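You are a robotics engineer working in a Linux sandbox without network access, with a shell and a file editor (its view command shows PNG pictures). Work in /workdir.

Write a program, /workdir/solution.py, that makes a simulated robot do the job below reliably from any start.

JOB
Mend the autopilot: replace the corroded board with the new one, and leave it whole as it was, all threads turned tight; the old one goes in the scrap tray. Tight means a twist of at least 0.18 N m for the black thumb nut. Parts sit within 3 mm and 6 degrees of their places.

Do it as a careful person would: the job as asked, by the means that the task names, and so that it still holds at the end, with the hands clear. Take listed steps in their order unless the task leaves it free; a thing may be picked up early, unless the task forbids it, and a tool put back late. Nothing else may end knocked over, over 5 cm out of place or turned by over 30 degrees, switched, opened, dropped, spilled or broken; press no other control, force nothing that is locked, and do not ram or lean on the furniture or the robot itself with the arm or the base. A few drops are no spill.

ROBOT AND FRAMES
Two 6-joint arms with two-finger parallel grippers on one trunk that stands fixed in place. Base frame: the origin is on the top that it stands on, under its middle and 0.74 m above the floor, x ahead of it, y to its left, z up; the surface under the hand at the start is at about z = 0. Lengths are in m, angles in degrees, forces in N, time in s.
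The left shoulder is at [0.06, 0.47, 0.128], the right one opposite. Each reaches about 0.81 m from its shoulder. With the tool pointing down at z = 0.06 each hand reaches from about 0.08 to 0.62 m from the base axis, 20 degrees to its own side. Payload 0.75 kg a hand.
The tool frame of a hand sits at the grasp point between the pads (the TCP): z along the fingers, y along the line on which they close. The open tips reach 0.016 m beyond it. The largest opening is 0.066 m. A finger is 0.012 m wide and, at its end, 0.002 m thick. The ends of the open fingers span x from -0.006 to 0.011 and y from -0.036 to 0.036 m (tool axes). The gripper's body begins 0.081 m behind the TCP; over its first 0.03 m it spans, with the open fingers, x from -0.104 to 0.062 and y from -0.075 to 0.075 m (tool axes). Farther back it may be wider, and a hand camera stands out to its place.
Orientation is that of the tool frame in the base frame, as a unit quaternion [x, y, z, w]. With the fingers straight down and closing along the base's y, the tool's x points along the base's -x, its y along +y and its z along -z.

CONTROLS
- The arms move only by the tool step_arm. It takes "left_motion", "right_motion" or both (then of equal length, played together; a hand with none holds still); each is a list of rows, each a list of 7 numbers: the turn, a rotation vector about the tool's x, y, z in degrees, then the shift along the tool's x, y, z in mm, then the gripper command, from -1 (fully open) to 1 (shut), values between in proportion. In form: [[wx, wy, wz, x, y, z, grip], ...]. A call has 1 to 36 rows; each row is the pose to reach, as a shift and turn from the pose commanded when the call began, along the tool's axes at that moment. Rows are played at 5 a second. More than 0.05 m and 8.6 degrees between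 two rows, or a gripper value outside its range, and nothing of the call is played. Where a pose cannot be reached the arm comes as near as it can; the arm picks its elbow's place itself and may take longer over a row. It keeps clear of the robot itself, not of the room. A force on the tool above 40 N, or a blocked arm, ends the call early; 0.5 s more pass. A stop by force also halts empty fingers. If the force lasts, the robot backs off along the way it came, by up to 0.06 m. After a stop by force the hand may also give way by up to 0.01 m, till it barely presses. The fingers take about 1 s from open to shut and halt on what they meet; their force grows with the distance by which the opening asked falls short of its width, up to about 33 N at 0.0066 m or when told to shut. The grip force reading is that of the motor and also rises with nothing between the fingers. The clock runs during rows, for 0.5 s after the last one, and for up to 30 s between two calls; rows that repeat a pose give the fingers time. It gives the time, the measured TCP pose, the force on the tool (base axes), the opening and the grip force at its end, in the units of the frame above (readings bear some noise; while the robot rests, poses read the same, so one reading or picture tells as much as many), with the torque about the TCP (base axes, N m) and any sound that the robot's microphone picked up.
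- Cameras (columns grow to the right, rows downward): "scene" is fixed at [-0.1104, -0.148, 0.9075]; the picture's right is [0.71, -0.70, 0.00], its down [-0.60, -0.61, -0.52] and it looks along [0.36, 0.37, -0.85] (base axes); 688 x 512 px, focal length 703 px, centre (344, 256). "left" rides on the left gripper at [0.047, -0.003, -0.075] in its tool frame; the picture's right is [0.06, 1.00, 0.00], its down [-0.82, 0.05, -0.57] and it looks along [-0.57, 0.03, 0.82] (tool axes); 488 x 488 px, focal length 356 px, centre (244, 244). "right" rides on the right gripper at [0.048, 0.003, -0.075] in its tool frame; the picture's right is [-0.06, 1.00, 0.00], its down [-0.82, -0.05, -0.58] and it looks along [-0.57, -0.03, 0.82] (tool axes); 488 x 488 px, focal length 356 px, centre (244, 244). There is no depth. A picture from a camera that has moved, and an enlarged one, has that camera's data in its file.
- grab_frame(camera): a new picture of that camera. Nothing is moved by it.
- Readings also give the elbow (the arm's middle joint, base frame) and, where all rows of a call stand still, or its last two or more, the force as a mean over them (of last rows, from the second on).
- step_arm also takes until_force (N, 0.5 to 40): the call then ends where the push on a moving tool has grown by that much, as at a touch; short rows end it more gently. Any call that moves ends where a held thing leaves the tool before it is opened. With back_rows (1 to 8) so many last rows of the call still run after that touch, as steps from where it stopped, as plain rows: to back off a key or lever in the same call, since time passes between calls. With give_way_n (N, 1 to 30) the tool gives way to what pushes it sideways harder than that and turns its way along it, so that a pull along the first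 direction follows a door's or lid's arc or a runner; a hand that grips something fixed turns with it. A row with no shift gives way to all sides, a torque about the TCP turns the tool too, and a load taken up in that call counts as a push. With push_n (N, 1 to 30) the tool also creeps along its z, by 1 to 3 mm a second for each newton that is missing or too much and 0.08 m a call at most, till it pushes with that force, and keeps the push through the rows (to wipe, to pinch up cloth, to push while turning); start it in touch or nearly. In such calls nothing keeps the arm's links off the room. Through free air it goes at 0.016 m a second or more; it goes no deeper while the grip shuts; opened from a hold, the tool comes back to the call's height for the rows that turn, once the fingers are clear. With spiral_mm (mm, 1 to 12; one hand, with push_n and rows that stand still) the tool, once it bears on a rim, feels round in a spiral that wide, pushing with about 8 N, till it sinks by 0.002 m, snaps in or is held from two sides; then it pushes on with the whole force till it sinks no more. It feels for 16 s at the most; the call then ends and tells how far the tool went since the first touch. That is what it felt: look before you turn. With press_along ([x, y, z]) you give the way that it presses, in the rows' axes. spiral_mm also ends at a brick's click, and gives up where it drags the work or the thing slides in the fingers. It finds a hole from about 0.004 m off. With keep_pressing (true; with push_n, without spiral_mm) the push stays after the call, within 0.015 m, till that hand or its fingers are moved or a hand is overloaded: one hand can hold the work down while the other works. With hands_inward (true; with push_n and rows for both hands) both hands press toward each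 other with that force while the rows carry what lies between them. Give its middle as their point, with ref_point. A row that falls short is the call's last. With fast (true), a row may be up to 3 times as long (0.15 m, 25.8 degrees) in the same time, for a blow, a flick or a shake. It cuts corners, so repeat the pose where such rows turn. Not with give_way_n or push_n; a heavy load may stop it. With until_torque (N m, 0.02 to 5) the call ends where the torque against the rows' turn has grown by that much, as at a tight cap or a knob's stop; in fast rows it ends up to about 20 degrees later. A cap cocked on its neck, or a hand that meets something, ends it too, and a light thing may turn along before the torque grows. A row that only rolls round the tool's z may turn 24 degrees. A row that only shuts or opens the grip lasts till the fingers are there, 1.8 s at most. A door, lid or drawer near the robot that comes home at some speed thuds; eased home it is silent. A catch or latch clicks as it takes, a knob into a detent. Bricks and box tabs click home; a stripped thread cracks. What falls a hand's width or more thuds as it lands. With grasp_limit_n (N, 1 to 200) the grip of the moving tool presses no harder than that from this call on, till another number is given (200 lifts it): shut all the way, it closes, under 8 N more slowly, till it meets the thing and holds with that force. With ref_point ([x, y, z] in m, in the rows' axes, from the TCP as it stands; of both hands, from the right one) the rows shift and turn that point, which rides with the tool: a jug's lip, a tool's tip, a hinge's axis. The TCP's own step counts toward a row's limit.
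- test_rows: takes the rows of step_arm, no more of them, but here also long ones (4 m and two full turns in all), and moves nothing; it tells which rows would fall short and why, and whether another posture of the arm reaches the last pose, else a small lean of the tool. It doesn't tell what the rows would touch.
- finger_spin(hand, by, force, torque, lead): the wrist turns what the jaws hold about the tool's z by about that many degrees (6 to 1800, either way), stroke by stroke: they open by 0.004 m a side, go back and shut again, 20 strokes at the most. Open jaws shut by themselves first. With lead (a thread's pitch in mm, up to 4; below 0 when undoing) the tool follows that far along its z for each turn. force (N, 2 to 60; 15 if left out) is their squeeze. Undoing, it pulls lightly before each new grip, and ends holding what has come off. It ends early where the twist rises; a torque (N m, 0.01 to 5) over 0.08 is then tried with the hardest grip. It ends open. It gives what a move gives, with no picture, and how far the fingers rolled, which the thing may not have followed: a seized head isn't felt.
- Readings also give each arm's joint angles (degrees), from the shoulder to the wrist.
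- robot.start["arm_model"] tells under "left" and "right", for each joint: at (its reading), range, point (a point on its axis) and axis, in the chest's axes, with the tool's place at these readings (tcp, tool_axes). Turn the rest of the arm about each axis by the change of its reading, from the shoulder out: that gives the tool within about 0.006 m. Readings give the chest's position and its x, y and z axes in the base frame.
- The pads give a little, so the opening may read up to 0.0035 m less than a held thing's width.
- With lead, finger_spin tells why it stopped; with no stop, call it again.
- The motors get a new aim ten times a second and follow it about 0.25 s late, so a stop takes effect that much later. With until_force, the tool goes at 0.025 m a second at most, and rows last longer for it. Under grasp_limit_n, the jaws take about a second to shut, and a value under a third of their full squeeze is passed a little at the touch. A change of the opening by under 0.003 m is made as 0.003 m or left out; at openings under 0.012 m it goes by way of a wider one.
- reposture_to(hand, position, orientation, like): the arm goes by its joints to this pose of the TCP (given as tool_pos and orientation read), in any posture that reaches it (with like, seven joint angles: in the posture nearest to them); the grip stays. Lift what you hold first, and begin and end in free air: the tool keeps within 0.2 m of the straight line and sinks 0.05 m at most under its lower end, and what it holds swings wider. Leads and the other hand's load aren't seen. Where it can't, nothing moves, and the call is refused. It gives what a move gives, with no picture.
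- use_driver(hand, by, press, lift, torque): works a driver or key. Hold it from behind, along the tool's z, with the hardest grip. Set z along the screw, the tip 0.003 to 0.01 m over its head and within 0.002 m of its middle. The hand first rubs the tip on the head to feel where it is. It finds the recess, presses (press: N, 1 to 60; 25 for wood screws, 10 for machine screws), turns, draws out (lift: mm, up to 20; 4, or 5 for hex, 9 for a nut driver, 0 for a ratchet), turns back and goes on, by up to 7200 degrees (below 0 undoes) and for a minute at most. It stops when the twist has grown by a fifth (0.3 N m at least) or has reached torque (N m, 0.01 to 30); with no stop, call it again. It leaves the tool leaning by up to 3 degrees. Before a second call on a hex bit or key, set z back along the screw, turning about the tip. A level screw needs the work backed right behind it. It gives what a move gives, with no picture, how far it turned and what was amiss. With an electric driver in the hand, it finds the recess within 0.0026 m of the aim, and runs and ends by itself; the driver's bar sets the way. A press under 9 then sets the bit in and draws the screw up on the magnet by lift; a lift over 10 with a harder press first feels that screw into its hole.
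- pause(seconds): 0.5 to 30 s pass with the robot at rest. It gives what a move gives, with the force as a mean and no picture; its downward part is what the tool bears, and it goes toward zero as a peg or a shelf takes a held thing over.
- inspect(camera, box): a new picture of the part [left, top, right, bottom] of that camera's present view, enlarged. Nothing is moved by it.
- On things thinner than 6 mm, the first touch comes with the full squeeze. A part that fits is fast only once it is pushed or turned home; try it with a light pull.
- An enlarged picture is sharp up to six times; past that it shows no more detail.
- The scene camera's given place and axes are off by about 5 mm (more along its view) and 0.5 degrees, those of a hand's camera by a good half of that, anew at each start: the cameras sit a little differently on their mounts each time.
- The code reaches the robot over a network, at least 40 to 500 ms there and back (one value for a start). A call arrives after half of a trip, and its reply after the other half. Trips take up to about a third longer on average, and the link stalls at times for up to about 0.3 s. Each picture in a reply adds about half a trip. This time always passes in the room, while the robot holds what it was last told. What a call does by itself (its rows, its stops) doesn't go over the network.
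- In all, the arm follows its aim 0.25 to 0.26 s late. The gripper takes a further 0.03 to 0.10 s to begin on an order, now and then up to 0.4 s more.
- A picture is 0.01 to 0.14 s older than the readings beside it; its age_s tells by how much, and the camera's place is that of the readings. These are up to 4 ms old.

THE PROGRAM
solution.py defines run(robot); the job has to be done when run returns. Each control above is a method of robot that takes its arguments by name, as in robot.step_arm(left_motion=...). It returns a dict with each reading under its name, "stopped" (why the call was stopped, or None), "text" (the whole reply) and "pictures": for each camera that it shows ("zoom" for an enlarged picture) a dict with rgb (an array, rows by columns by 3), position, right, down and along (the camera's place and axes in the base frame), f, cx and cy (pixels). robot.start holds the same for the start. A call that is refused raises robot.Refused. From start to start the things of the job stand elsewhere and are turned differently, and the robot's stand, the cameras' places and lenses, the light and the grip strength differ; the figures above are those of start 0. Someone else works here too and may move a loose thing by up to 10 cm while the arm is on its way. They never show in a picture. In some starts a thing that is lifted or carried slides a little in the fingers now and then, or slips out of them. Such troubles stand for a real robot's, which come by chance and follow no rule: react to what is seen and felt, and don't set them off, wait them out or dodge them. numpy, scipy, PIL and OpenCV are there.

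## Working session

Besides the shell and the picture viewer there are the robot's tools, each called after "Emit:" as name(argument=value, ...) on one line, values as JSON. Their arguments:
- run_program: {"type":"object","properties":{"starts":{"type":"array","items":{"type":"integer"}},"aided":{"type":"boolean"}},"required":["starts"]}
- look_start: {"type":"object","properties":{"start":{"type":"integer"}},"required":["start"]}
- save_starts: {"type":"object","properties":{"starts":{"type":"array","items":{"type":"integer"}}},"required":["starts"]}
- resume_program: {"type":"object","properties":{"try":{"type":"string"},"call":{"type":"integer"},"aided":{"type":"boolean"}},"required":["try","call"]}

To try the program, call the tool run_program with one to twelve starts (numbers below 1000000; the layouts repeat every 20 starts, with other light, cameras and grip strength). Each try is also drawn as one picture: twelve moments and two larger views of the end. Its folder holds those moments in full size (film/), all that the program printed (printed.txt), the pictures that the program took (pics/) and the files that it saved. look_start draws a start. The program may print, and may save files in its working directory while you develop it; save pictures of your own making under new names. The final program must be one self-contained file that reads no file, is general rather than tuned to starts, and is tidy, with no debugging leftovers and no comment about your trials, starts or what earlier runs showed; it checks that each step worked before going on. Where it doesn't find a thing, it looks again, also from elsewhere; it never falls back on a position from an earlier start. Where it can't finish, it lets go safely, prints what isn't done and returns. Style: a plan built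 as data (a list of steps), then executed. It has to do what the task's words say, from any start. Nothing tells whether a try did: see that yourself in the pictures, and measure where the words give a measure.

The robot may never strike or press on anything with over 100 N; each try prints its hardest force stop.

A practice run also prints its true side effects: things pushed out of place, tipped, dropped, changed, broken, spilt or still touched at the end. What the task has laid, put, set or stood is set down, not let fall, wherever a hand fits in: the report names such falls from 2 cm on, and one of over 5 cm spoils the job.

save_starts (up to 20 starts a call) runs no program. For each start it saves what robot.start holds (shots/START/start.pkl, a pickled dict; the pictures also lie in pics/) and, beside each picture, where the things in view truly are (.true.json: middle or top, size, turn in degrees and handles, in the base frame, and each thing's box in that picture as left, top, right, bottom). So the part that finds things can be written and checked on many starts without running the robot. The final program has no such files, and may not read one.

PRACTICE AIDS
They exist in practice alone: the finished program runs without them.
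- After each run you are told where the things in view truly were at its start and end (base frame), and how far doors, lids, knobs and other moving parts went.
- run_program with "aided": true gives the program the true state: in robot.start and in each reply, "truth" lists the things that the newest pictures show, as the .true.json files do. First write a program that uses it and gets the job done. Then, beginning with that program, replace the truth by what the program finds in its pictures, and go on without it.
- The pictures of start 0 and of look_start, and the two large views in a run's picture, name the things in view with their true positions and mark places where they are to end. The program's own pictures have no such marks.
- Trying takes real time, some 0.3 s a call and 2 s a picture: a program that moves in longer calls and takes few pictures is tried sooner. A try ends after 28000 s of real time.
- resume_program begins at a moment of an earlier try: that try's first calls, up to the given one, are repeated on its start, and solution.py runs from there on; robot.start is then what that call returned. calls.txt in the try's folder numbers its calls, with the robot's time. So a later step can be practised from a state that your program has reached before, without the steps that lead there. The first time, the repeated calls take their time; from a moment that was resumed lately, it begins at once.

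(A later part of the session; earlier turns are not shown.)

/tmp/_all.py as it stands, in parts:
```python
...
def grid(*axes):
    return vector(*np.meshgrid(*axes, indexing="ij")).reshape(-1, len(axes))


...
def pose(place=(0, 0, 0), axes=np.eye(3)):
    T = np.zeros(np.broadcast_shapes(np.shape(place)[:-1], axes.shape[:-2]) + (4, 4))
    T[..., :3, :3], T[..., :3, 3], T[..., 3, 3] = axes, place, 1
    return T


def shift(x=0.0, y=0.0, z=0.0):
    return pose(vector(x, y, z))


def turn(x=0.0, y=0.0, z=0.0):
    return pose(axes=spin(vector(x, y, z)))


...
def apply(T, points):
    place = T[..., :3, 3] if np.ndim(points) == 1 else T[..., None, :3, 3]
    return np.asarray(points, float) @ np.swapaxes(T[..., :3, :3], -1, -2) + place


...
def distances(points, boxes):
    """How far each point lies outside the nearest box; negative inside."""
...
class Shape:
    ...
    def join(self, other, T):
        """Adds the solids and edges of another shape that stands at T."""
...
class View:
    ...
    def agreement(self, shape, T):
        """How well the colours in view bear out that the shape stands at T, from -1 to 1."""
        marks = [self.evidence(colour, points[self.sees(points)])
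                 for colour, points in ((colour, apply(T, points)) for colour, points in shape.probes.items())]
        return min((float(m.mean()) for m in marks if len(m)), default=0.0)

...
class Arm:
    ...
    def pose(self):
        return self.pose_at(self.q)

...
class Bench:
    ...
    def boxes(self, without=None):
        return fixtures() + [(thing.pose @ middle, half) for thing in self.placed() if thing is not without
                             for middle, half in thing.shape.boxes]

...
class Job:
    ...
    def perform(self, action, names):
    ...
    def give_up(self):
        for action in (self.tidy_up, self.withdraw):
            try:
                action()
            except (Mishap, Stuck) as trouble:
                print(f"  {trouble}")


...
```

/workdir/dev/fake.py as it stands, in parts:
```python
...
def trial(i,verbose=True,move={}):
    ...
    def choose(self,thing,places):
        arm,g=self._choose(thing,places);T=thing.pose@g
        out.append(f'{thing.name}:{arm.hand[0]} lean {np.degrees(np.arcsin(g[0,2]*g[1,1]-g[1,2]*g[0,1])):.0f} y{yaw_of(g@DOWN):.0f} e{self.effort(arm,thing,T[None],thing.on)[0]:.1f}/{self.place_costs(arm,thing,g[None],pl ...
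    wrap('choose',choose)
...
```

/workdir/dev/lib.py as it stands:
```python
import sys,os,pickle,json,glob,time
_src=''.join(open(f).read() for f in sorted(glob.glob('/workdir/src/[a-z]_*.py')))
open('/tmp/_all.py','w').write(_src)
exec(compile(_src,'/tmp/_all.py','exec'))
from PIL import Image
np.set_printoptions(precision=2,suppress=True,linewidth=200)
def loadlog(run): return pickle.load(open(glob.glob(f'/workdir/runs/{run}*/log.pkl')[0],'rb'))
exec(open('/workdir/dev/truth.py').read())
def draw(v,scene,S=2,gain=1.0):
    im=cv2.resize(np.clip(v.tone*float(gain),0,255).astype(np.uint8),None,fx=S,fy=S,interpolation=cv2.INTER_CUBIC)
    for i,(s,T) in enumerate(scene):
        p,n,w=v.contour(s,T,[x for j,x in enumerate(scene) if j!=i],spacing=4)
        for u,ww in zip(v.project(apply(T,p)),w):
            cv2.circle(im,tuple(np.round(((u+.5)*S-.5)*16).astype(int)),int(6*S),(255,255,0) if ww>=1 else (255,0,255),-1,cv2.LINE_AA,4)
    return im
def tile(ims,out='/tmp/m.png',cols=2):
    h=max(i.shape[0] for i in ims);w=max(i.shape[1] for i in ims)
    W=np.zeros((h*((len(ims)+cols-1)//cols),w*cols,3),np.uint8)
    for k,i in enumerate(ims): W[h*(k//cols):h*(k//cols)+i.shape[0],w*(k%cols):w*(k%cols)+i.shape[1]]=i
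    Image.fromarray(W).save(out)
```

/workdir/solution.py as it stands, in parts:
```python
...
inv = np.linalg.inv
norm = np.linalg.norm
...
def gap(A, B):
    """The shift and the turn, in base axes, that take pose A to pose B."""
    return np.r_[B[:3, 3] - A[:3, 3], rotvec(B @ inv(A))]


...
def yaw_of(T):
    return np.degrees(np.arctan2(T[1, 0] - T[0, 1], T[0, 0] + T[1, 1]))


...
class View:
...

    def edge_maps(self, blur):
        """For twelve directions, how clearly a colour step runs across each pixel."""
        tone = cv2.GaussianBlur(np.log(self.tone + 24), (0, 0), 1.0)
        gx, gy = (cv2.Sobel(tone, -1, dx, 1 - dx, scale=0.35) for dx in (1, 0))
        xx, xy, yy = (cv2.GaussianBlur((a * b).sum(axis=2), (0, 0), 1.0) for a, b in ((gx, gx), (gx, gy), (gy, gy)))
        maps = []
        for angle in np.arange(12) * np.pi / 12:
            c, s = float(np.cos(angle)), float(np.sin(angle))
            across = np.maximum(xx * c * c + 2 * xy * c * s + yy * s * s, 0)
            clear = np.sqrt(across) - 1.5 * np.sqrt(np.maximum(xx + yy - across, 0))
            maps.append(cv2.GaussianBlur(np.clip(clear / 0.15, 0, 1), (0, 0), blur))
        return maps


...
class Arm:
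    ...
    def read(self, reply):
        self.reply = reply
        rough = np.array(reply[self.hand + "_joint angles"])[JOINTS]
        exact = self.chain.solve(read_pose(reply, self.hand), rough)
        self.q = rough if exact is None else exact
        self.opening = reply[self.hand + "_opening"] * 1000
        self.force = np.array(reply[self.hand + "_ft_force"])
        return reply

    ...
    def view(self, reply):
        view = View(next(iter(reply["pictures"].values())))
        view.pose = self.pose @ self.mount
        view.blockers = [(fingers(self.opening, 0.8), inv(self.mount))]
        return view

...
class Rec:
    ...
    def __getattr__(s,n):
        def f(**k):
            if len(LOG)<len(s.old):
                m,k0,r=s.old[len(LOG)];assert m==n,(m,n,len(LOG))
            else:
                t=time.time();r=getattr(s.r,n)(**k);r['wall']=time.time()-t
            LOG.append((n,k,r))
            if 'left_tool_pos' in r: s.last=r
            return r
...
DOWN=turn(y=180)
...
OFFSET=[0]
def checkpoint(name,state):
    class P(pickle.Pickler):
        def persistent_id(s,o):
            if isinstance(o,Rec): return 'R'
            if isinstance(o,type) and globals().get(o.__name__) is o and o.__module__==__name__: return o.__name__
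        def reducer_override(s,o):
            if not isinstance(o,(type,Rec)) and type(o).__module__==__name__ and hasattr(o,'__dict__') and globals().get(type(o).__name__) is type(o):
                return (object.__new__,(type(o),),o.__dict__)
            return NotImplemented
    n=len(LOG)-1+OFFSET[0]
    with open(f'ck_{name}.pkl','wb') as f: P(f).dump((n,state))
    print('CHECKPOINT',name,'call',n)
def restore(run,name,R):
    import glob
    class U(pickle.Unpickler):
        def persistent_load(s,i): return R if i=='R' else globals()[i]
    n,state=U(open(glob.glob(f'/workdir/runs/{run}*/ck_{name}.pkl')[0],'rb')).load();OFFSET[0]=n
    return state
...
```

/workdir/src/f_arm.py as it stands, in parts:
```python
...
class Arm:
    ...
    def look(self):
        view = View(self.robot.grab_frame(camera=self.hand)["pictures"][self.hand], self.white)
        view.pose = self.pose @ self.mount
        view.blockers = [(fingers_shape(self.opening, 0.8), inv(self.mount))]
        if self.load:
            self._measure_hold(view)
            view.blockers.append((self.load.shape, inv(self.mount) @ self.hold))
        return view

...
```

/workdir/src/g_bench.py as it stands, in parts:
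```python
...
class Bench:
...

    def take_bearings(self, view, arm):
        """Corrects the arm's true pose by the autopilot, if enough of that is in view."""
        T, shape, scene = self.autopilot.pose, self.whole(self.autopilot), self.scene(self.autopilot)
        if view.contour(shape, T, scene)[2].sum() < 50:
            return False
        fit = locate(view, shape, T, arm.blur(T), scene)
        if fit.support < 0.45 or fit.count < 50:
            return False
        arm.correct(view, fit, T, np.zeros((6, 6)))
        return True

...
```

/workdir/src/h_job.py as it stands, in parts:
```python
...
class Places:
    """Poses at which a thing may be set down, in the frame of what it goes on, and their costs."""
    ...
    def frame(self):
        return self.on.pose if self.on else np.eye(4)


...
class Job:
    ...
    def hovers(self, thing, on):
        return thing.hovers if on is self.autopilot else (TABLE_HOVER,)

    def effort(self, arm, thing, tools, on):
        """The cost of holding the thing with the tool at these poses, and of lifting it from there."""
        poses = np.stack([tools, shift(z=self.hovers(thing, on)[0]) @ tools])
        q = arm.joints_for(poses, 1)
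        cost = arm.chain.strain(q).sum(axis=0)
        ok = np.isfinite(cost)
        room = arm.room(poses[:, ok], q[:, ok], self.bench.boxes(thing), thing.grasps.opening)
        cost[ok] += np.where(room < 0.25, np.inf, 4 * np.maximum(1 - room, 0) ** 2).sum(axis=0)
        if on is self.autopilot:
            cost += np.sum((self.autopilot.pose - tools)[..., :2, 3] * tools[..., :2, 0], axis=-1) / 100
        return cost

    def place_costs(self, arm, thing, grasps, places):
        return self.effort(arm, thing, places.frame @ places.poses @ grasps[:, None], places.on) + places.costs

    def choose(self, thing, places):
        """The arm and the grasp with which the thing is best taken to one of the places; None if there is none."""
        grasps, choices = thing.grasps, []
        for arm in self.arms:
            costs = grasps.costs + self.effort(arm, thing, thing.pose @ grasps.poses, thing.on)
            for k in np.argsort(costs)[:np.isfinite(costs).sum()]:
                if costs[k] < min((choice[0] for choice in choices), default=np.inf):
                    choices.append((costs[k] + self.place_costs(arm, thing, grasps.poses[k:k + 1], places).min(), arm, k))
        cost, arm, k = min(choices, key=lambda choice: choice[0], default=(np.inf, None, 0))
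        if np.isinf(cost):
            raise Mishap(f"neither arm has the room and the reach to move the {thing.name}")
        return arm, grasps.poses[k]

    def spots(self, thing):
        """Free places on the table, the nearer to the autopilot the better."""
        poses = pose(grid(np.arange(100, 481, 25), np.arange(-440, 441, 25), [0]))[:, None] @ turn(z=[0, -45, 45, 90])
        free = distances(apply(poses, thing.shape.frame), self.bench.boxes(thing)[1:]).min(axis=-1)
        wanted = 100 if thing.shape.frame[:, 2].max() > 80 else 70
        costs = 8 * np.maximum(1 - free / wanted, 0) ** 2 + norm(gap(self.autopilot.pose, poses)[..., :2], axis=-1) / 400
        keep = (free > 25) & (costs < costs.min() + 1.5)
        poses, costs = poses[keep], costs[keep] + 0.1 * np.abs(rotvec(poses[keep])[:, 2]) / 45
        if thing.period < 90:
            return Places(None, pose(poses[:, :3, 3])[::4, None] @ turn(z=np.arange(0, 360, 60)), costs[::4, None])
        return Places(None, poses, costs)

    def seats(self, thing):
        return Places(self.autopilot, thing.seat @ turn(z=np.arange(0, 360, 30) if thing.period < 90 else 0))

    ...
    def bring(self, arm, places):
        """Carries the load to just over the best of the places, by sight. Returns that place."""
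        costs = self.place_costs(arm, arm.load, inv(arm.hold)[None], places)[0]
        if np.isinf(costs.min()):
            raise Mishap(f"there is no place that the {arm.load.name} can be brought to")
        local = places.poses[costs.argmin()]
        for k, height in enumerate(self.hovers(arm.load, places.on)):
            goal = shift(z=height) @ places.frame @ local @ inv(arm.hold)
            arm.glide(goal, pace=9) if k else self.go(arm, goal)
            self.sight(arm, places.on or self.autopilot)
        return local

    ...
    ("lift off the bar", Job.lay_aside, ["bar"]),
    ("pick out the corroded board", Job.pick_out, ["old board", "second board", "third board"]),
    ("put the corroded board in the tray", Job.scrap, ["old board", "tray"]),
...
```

```bash
cd /workdir; python3 - <<'E'
p='src/h_job.py';s=open(p).read()
a=s.index('    def spots(self');b=s.index('    def seats(self')
s=s[:a]+'''    def spots(self, thing):
        """Free places on the table, the nearer to the autopilot the better."""
        yaws = np.array([-120, 0, 120] if thing.period < 90 else [-45, 0, 45, 90])
        poses = pose(grid(np.arange(100, 481, 30), np.arange(-450, 451, 30), [0]))[:, None] @ turn(z=yaws)
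        free = distances(apply(poses, thing.shape.frame), self.bench.boxes(thing)[1:]).min(axis=-1)
        wanted = 100 if thing.shape.frame[:, 2].max() > 80 else 70
        costs = 8 * np.maximum(1 - free / wanted, 0) ** 2 + norm(gap(self.autopilot.pose, poses)[..., :2], axis=-1) / 400
        keep = (free > 25) & (costs < costs.min() + 1.5)
        return Places(None, poses[keep], (costs + np.abs(yaws) / 450)[keep])

'''+s[b:]
s=s.replace("poses = np.stack([tools, shift(z=self.hovers(thing, on)[0]) @ tools])","poses = shift(z=[[5], [self.hovers(thing, on)[0]]]) @ tools")
s=s.replace('''        return self.effort(arm, thing, places.frame @ places.poses @ grasps[:, None], places.on) + places.costs''','''        return self.effort(arm, thing, places.frame @ places.poses @ grasp, places.on) + places.costs''')
s=s.replace("def place_costs(self, arm, thing, grasps, places)","def place_costs(self, arm, thing, grasp, places)")
s=s.replace("grasps.poses[k:k + 1]","grasps.poses[k]").replace("inv(arm.hold)[None], places)[0]","inv(arm.hold), places)")
s=s.replace("""The arm and the grasp with which the thing is best taken to one of the places; None if there is none.""","""The arm and the grasp with which the thing is best taken to one of the places.""")
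open(p,'w').write(s)
E
sed -i 's/thing,g\[None\],places/thing,g,places/' dev/fake.py
export OMP_NUM_THREADS=1; (python3 dev/fake.py 0 1 2 3 4 5 6 7 8 9 > /tmp/a.txt 2>&1 & python3 dev/fake.py 10 11 12 13 14 15 16 17 18 19 > /tmp/b.txt 2>&1; wait); cat /tmp/a.txt /tmp/b.txt | sed 's/ | right nut:r lean 0 y[-0-9]* e[-0-9./]* | left.*//; s/lean //g'
```

```text
0 calls 186 rows 1723 pics 34 cpu 15.8 left nut:l 0 y-90 e-0.8/0.4 ->(190,60,120) | right nut:r 0 y90 e-0.4/0.5 ->(190,-60,-120) | cover:r 40 y90 e-0.0/1.1 ->(400,-330,-45) | bar:l 10 y-90 e0.0/0.7 ->(460,300,0) | old board:l 15 y0 e0.0/0.0 ->(0,0,30) | new board:r 38 y0 e0.0/0.2 | bar:l 10 y-90 e0.0/0.0 | cover:r 40 y90 e0.0/-0.0
1 calls 187 rows 1788 pics 34 cpu 15.9 left nut:l 0 y-90 e-0.8/0.4 ->(130,-60,-120) | right nut:r 0 y90 e-0.8/0.4 ->(160,60,-120) | cover:l 20 y-90 e0.0/0.8 ->(430,300,0) | bar:r 10 y90 e0.0/0.8 ->(370,-330,0) | old board:l 15 y0 e0.0/0.0 ->(0,0,-165) | new board:r 15 y0 e0.0/0.0 | bar:r 10 y90 e0.0/0.0 | cover:l 20 y-90 e0.0/0.0
2 calls 187 rows 1773 pics 34 cpu 12.2 left nut:l 0 y-90 e-0.8/0.4 ->(190,0,120) | right nut:r 0 y90 e-0.8/0.5 ->(190,-120,-120) | cover:l 30 y-90 e-0.0/1.0 ->(160,180,-45) | bar:r 20 y90 e0.0/0.7 ->(460,-240,0) | old board:l 23 y0 e0.0/0.0 ->(0,0,0) | new board:r 23 y0 e0.0/0.0 | bar:r 20 y90 e0.0/0.0 | cover:l 30 y-90 e0.0/-0.0
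3 calls 186 rows 1779 pics 34 cpu 12.1 left nut:l 0 y-90 e-0.8/0.4 ->(130,-60,-120) | right nut:r 0 y90 e-0.8/0.4 ->(160,60,-120) | cover:l 20 y-90 e0.0/0.9 ->(370,330,0) | bar:r 10 y90 e0.0/0.7 ->(310,-270,0) | old board:l 15 y0 e0.0/0.0 ->(0,0,15) | new board:r 15 y0 e0.1/0.0 | bar:r 10 y90 e0.0/0.0 | cover:l 20 y-90 e0.0/0.0
4 calls 186 rows 1720 pics 34 cpu 10.9 left nut:l 0 y-90 e-0.8/0.4 ->(190,60,120) | right nut:r 0 y90 e-0.4/0.5 ->(190,-60,-120) | cover:r 40 y90 e-0.0/1.1 ->(460,-330,-45) | bar:l 10 y-90 e0.0/0.7 ->(430,330,0) | old board:l 15 y0 e0.0/0.0 ->(0,0,-75) | new board:r 38 y0 e0.0/0.2 | bar:l 10 y-90 e0.0/0.0 | cover:r 40 y90 e0.0/-0.0
5 calls 184 rows 1625 pics 34 cpu 10.3 left nut:l 0 y-90 e-0.8/0.4 ->(190,150,120) | right nut:l 0 y60 e-0.5/0.5 ->(190,30,120) | cover:l 40 y-90 e-0.0/2.2 ->(100,-210,0) | bar:l 0 y-90 e0.0/0.7 ->(430,420,0) | old board:l 8 y0 e0.0/0.0 ->(0,0,75) | new board:l 38 y0 e1.2/-0.0 | bar:l 0 y-90 e0.0/0.0 | cover:l 40 y-90 e0.2/-0.0 | right nut:l 0 y90 e0.0/-0.5 | left nut:l 0 y90 e0.0/-0.8
6 calls 184 rows 1725 pics 34 cpu 13.6 left nut:l 0 y-90 e-0.8/0.4 ->(130,-60,-120) | right nut:r 0 y90 e-0.8/0.4 ->(160,60,-120) | cover:l 20 y-90 e0.0/0.9 ->(430,300,0) | bar:l 10 y-90 e0.0/0.7 ->(430,60,0) | old board:l 15 y0 e0.0/0.0 ->(0,0,0) | new board:r 15 y0 e0.0/0.0 | bar:l 10 y-90 e0.0/0.0 | cover:l 20 y-90 e0.0/0.0
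7 calls 189 rows 1812 pics 34 cpu 17.7 left nut:l 0 y-90 e-0.7/0.6 ->(190,120,-120) | right nut:r 0 y90 e-0.8/0.6 ->(310,-300,120) | cover:l 30 y-90 e0.0/1.2 ->(400,300,0) | bar:r 0 y90 e0.0/1.0 ->(310,-450,-45) | old board:l 45 y0 e0.9/0.6 ->(0,0,30) | new board:r 8 y0 e0.1/0.0 | bar:r 0 y90 e0.0/0.0 | cover:l 30 y-90 e0.0/0.0
8 calls 188 rows 1783 pics 34 cpu 15.5 left nut:l 0 y-90 e-0.8/0.4 ->(130,-30,-120) | right nut:r 0 y90 e-0.8/0.5 ->(310,-210,120) | cover:l 20 y-90 e0.0/0.8 ->(340,330,0) | bar:r 10 y90 e0.0/0.7 ->(430,-270,0) | old board:l 15 y0 e0.0/0.0 ->(0,0,-150) | new board:r 15 y0 e0.0/0.0 | bar:r 10 y90 e0.0/0.0 | cover:l 20 y-90 e0.0/0.0
9 calls 185 rows 1722 pics 34 cpu 13.2 left nut:l 0 y-90 e-0.8/0.4 ->(130,-60,-120) | right nut:r 0 y90 e-0.8/0.4 ->(160,60,-120) | cover:r 20 y90 e0.0/1.2 ->(460,-420,-45) | bar:l 10 y-90 e0.0/0.7 ->(130,180,-45) | old board:l 15 y0 e0.0/0.0 ->(0,0,-75) | new board:r 15 y0 e0.0/0.0 | bar:l 10 y-90 e0.0/0.0 | cover:r 20 y90 e0.0/0.0
10 calls 188 rows 1783 pics 34 cpu 17.0 left nut:l 0 y-90 e-0.8/0.4 ->(190,0,120) | right nut:r 0 y90 e-0.8/0.5 ->(190,-120,-120) | cover:l 30 y-90 e-0.0/1.0 ->(160,180,-45) | bar:r 20 y90 e0.0/0.9 ->(100,-180,45) | old board:l 23 y0 e0.0/0.0 ->(0,0,-60) | new board:r 23 y0 e0.0/0.0 | bar:r 20 y90 e0.0/0.0 | cover:l 30 y-90 e0.0/-0.0
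11 calls 184 rows 1647 pics 34 cpu 15.5 left nut:l 0 y-90 e-0.8/0.6 ->(100,120,-120) | right nut:r 0 y90 e-0.8/0.5 ->(100,-120,-120) | cover:r 0 y90 e0.0/0.8 ->(430,-330,0) | bar:r 0 y90 e0.0/1.1 ->(280,-420,0) | old board:l 30 y0 e0.0/0.0 ->(0,0,-75) | new board:r 0 y0 e0.0/0.0 | bar:r 0 y90 e0.1/0.0 | cover:r 0 y90 e0.0/0.0
12 calls 185 rows 1697 pics 34 cpu 15.6 left nut:l 0 y-90 e-0.8/0.4 ->(130,-60,-120) | right nut:r 0 y90 e-0.8/0.4 ->(160,60,-120) | cover:r 20 y90 e0.0/1.0 ->(340,-390,0) | bar:l 10 y-90 e0.0/0.7 ->(430,240,0) | old board:l 15 y0 e0.0/0.0 ->(0,0,0) | new board:r 15 y0 e0.0/0.0 | bar:l 10 y-90 e0.0/0.0 | cover:r 20 y90 e0.0/0.0
13 calls 189 rows 1801 pics 34 cpu 14.7 left nut:l 0 y-90 e-0.8/0.4 ->(190,0,120) | right nut:r 0 y90 e-0.8/0.6 ->(370,-210,120) | cover:l 30 y-90 e-0.0/0.8 ->(460,270,45) | bar:r 20 y90 e0.0/1.0 ->(310,-360,0) | old board:l 23 y0 e0.0/0.0 ->(0,0,0) | new board:r 23 y0 e0.0/0.0 | bar:r 20 y90 e0.0/0.0 | cover:l 30 y-90 e0.0/-0.0
14 calls 184 rows 1598 pics 34 cpu 9.4 left nut:l 0 y-90 e-0.8/0.4 ->(130,150,120) | right nut:l 0 y60 e-0.4/0.6 ->(160,30,120) | cover:l 40 y-90 e-0.0/1.1 ->(190,-180,0) | bar:l 0 y-90 e0.0/0.8 ->(100,240,90) | old board:l 15 y0 e0.0/0.0 ->(0,0,-90) | new board:l 23 y0 e0.0/-0.0 | bar:l 0 y-90 e0.0/0.0 | cover:l 40 y-90 e0.0/-0.0 | right nut:l 0 y90 e0.0/-0.4 | left nut:l 0 y90 e0.0/-0.8
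15 calls 186 rows 1720 pics 34 cpu 13.0 left nut:l 0 y-90 e-0.8/0.4 ->(190,60,120) | right nut:r 0 y90 e-0.4/0.5 ->(190,-60,-120) | cover:r 40 y90 e-0.0/1.2 ->(460,-360,-45) | bar:l 10 y-90 e0.0/0.7 ->(400,330,0) | old board:l 15 y0 e0.0/0.0 ->(0,0,-90) | new board:r 38 y0 e0.0/0.2 | bar:l 10 y-90 e0.0/0.0 | cover:r 40 y90 e0.0/-0.0
16 calls 190 rows 1758 pics 34 cpu 15.4 left nut:l 0 y-90 e-0.8/0.9 ->(310,390,0) | right nut:r 0 y90 e-0.8/0.6 ->(130,-210,120) | cover:r 10 y90 e0.0/1.2 ->(460,-360,-45) | bar:l 10 y-90 e0.0/1.4 ->(460,450,45) | old board:l 15 y0 e0.0/0.0 ->(0,0,45) | new board:r 15 y0 e0.0/0.0 | bar:l 10 y-90 e0.0/0.0 | cover:r 10 y90 e0.0/0.0
17 calls 188 rows 1757 pics 34 cpu 13.2 left nut:l 0 y-90 e-0.8/0.7 ->(280,270,-120) | right nut:r 0 y90 e-0.8/0.6 ->(130,-210,120) | cover:l 10 y-90 e0.0/1.2 ->(460,390,0) | bar:r 0 y90 e0.0/1.0 ->(340,-360,0) | old board:l 15 y0 e0.0/0.0 ->(0,0,-45) | new board:r 15 y0 e0.0/0.0 | bar:r 0 y90 e0.0/0.0 | cover:l 10 y-90 e0.0/0.0
18 calls 189 rows 1794 pics 34 cpu 16.8 left nut:l 0 y-90 e-0.8/0.4 ->(190,60,120) | right nut:r 0 y90 e-0.4/0.5 ->(190,-60,-120) | cover:l 20 y-90 e0.0/1.1 ->(370,450,45) | bar:r 30 y90 e-0.0/0.8 ->(430,-240,0) | old board:l 15 y0 e0.0/0.0 ->(0,0,-15) | new board:r 38 y0 e0.1/0.2 | bar:r 30 y90 e0.0/-0.0 | cover:l 20 y-90 e0.0/0.0
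19 calls 186 rows 1714 pics 34 cpu 17.0 left nut:l 0 y-90 e-0.4/0.4 ->(190,-30,120) | right nut:r 0 y90 e-0.8/0.6 ->(370,-270,120) | cover:r 20 y90 e0.0/1.1 ->(460,-420,-45) | bar:r 20 y90 e0.0/0.7 ->(220,120,-45) | old board:l 38 y0 e0.2/0.0 ->(0,0,15) | new board:r 15 y0 e0.0/0.0 | bar:r 20 y90 e0.0/0.0 | cover:r 20 y90 e0.0/0.0
```

```bash
cd /workdir; df -h /workdir | tail -1; du -sh runs; cat > dev/trace.py <<'E'


import pickle, time, glob
LOG=[];OFFSET=[0]
np.set_printoptions(precision=1,suppress=True,linewidth=200)
class Rec:
    def __init__(s,robot):
        s.r=robot; s.start=robot.start; s.Refused=robot.Refused; s.last=s.seen=s.start; LOG.append(('start',{},s.start))
    def __getattr__(s,n):
        def f(**k):
            t=time.time();r=getattr(s.r,n)(**k);r['wall']=time.time()-t
            LOG.append((n,k,r))
            if 'left_tool_pos' in r:
                s.last=r
                ex=[l[:110] for l in r['text'].split('\n') if l.startswith(('heard','stopped'))]
                if ex: say('    !',ex)
            if r.get('truth'): s.seen=r
            return r
        return f
def say(*a): print(f'[{len(LOG)-1+OFFSET[0]}]',*a,flush=True)
TN={'cover':'cover','bar':'bar','nut':'nut','stand':'stand','tray':'tray','leaflet':'leaflet','new board':'new','old board':'corroded','autopilot':'cover'}
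OFF=[np.zeros(3)]
def tru(name,T):
    key=next((v for k,v in TN.items() if k in name),'?');r=next((r for n,k,r in LOG[::-1] if r.get('truth')),None)
    c=[(np.array(t['centre'])*1000+OFF[0],t) for t in (r['truth'] if r else []) if key in t['name'] and 'centre' in t]
    if not c: return ''
    p,t=min(c,key=lambda x:norm(x[0][:2]-T[:2,3]));h={'cover':54,'bar':6,'nut':8,'new':33,'corroded':33,'stand':7.5,'tray':17.5}.get(key,0)
    return f"err {apply(T,(0,0,h))-p} yaw {(yaw_of(T)-t['yaw']-90+90)%180-90:.0f} tilt {t['tilt']}"
def patch(cls,name):
    def deco(f):
        old=getattr(cls,name);setattr(cls,name,lambda *a,**k:f(old,*a,**k))
    return deco
FITS=[];_locate=locate
def locate(*a,**k):
    f=_locate(*a,**k);FITS.append(f);return f
def fs(fits): return ' '.join(f'{f.support:.2f}/{f.count:.0f}' for f in fits)
@patch(Bench,'take_bearings')
def _(old,s,view,arm,*a,**k):
    p=arm.pose;n=len(FITS);ok=old(s,view,arm,*a,**k);say('  bearings',arm.hand,ok,fs(FITS[n:]),gap(p,arm.pose),'at',arm.pose[:3,3]);return ok
@patch(Bench,'find')
def _(old,s,view,arm,thing,*a,**k):
    p=thing.pose;n=len(FITS);ok=old(s,view,arm,thing,*a,**k);T=thing.pose
    if ok and thing.name=='autopilot':
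        c=[t for t in LOG[0][2].get('truth',[]) if 'cover' in t['name'] and 'centre' in t]
        if c: OFF[0]=(T[:3,3]-np.array(c[0]['centre'])*1000)*(1,1,0)
    say('  find',thing.name,arm.hand if arm else 'scene',ok,fs(FITS[n:]),*([f'agr {view.agreement(thing.shape,T):.2f}',T[:3,3],round(yaw_of(T)),'moved',gap(p,T)[[0,1,5]] if p is not None else '',tru(thing.name,T)] if ok else []));return ok
@patch(Arm,'_measure_hold')
def _(old,s,view):
    h=s.hold;n=len(FITS);old(s,view);say('  hold',s.load.name,fs(FITS[n:]),gap(h,s.hold),tru(s.load.name,s.pose@s.hold))
@patch(Arm,'lower')
def _(old,s,goal,*a,**k):
    m=gap(goal,s.pose);h=old(s,goal,*a,**k);say('  lower from',m,'to',gap(goal,s.pose),'push',s.push);return h
@patch(Arm,'press')
def _(old,s,n,*a,**k):
    p=s.pose;r=old(s,n,*a,**k)
    if n: say('  press',n,s.robot.last[s.hand+'_ft_force'],gap(p,s.pose))
    return r
@patch(Arm,'roll_to')
def _(old,s,roll,*a,**k):
    r=old(s,roll,*a,**k)
    if s.grip==1: say(f'  roll {s.roll:.0f} twist {s.twist:.2f} op {s.opening:.1f}',s.pose[:3,3],s.push)
    return r
@patch(Job,'choose')
def _(old,s,thing,places):
    arm,g=old(s,thing,places);say('  choose',thing.name,arm.hand,'lean',round(np.degrees(np.arcsin(g[0,2]*g[1,1]-g[1,2]*g[0,1]))),'yaw',round(yaw_of(thing.pose@g@DOWN)));return arm,g
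@patch(Job,'lift')
def _(old,s,arm,thing,grasp,*a,**k):
    say('  lift',thing.name,'miss',gap(thing.pose@grasp,arm.pose),'op',round(arm.opening,1));return old(s,arm,thing,grasp,*a,**k)
def checkpoint(name,state):
    class P(pickle.Pickler):
        def persistent_id(s,o):
            if isinstance(o,Rec): return 'R'
            if isinstance(o,type) and globals().get(o.__name__) is o and o.__module__==__name__: return o.__name__
        def reducer_override(s,o):
            if not isinstance(o,(type,Rec)) and type(o).__module__==__name__ and hasattr(o,'__dict__') and globals().get(type(o).__name__) is type(o):
                return (object.__new__,(type(o),),{k:v for k,v in o.__dict__.items() if k not in('edge_maps','colours')})
            return NotImplemented
    with open(f'ck_{name}.pkl','wb') as f: P(f).dump((len(LOG)-1+OFFSET[0],state,OFF[0]))
def restore(run,name,R):
    class U(pickle.Unpickler):
        def persistent_load(s,i): return R if i=='R' else globals()[i]
    OFFSET[0],state,OFF[0]=U(open(glob.glob(f'/workdir/runs/{run}*/ck_{name}.pkl')[0],'rb')).load()
    return state
RESUME=None;UNTIL=99;SAVE=True
def run(robot):
    R=Rec(robot);t0=time.time()
    try:
        job=restore(*RESUME,R) if RESUME else Job(R)
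        for number,(words,action,names) in enumerate(PLAN):
            if RESUME and number<RESUME[1] or number>UNTIL: continue
            if SAVE: checkpoint(number,job)
            say('STEP',number,words,'t',R.last['time'],'wall',round(time.time()-t0))
            try: job.perform(action,names)
            except Stuck as trouble:
                job.give_up();print('STOPPED',trouble);return
        say('DONE',R.last['time'],'wall',round(time.time()-t0))
    finally:
        if SAVE: pickle.dump(LOG,open('log.pkl','wb'))
E
cat > dev/mk.sh <<'E'
#!/bin/bash
# mk.sh          -> final; mk.sh t ['python line'] -> with tracing
cd /workdir
cat src/[a-z]_*.py > solution.py
if [ "$1" = t ]; then cat dev/trace.py >> solution.py; echo "$2" >> solution.py; fi
python3 -m py_compile solution.py; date
E
bash dev/mk.sh t
```

```text
/dev/vda        252G  2.6G   79G   4% /
385M	runs
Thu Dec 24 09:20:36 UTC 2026
```

Emit:
run_program(starts=[3], aided=true)

```text
start 3: the program ran to its end; ended at 2078 s after 1148 calls; force stops 0; side effects: none; picture: runs/016_start3/film.png
truly, at the start (base frame, m): autopilot cover middle [0.31, 0.0, 0.07], turned -90.0 degrees; new board middle [0.175, -0.212, 0.038], turned -115.0 degrees; black thumb nut middle [0.31, 0.076, 0.112], turned -90.0 degrees; black thumb nut middle [0.31, -0.076, 0.112], turned -90.0 degrees; scrap tray top [0.153, 0.261, 0.004], turned -97.0 degrees; board stand middle [0.175, -0.212, 0.008], turned -115.0 degrees; scrap tray middle [0.153, 0.261, 0.018], turned -97.0 degrees; leaflet middle [0.572, -0.051, 0.133], turned -89.0 degrees
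truly, at the end (base frame, m): autopilot cover middle [0.31, 0.0, 0.07], turned -90.0 degrees; black thumb nut middle [0.132, -0.046, 0.008], turned -141.0 degrees; black thumb nut middle [0.31, -0.076, 0.112], turned -52.0 degrees; corroded board middle [0.154, 0.261, 0.037], turned 128.0 degrees; scrap tray top [0.153, 0.26, 0.004], turned -97.0 degrees; scrap tray middle [0.153, 0.26, 0.018], turned -97.0 degrees; board stand middle [0.175, -0.213, 0.008], turned -115.0 degrees
 pose is now the measured one']
[1075]   roll -155 twist 0.36 op 26.1 [309.8 -89.7 123.2] -0.1
[1079]   roll -154 twist -0.36 op 26.1 [309.7 -89.7 123.3] 0.3
[1080]   roll -146 twist -0.45 op 26.1 [309.7 -89.6 123.2] 0.0
[1084]     ! ['stopped in row 2 (right hand): the torque grew by the amount asked; the commanded pose is now the measured one']
[1084]   roll -156 twist 0.40 op 26.1 [310.3 -89.5 123.2] 2.7
[1088]   roll -153 twist -0.33 op 26.1 [310.2 -89.4 122.9] 1.5
[1089]   roll -145 twist -0.48 op 26.1 [310.2 -89.4 123. ] -0.9
[1093]     ! ['stopped in row 2 (right hand): the torque grew by the amount asked; the commanded pose is now the measured one']
[1093]   roll -154 twist 0.39 op 26.1 [309.8 -89.7 122.9] 2.9
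[1097]   roll -153 twist -0.31 op 26.1 [309.7 -90.1 123. ] 2.1
[1098]   roll -146 twist -0.51 op 26.1 [309.8 -89.8 122.9] -0.7
[1102]     ! ['stopped in row 2 (right hand): the torque grew by the amount asked; the commanded pose is now the measured one']
[1102]   roll -156 twist 0.34 op 26.1 [310.1 -89.8 123. ] 0.1
[1106]   roll -153 twist -0.34 op 26.1 [309.7 -89.9 122.9] 0.7
[1107]   roll -145 twist -0.46 op 26.1 [309.8 -89.8 122.9] 2.0
[1111]     ! ['stopped in row 2 (right hand): the torque grew by the amount asked; the commanded pose is now the measured one']
[1111]   roll -155 twist 0.41 op 26.1 [310.  -89.9 122.8] 1.9
[1115]   roll -153 twist -0.36 op 26.1 [309.9 -90.1 122.6] -0.5
[1116]   roll -145 twist -0.47 op 26.1 [309.9 -89.9 122.6] 0.0
[1120]     ! ['stopped in row 2 (right hand): the torque grew by the amount asked; the commanded pose is now the measured one']
[1120]   roll -155 twist 0.37 op 26.1 [310.4 -89.9 122.7] 2.8
[1124]   roll -153 twist -0.28 op 26.1 [309.3 -90.2 122.8] 1.1
[1125]   roll -145 twist -0.46 op 26.1 [309.6 -89.9 122.8] 0.5
[1129]     ! ['stopped in row 2 (right hand): the torque grew by the amount asked; the commanded pose is now the measured one']
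[1129]   roll -154 twist 0.43 op 26.1 [310.1 -89.9 123. ] 2.2
[1133]   roll -153 twist -0.28 op 26.1 [309.8 -89.9 123.1] 0.5
[1134]   roll -145 twist -0.51 op 26.1 [310.  -89.7 123.1] -0.2
[1138]     ! ['stopped in row 2 (right hand): the torque grew by the amount asked; the commanded pose is now the measured one']
[1138]   roll -155 twist 0.37 op 26.4 [309.6 -90.1 123.2] -0.9
[1142]   roll -153 twist -0.27 op 26.1 [308.5 -90.5 123.3] 0.6
[1143]   roll -146 twist -0.37 op 26.4 [308.7 -90.2 123.3] 0.0
  the right nut doesn't get tight
STOPPED 6 tries have failed
```

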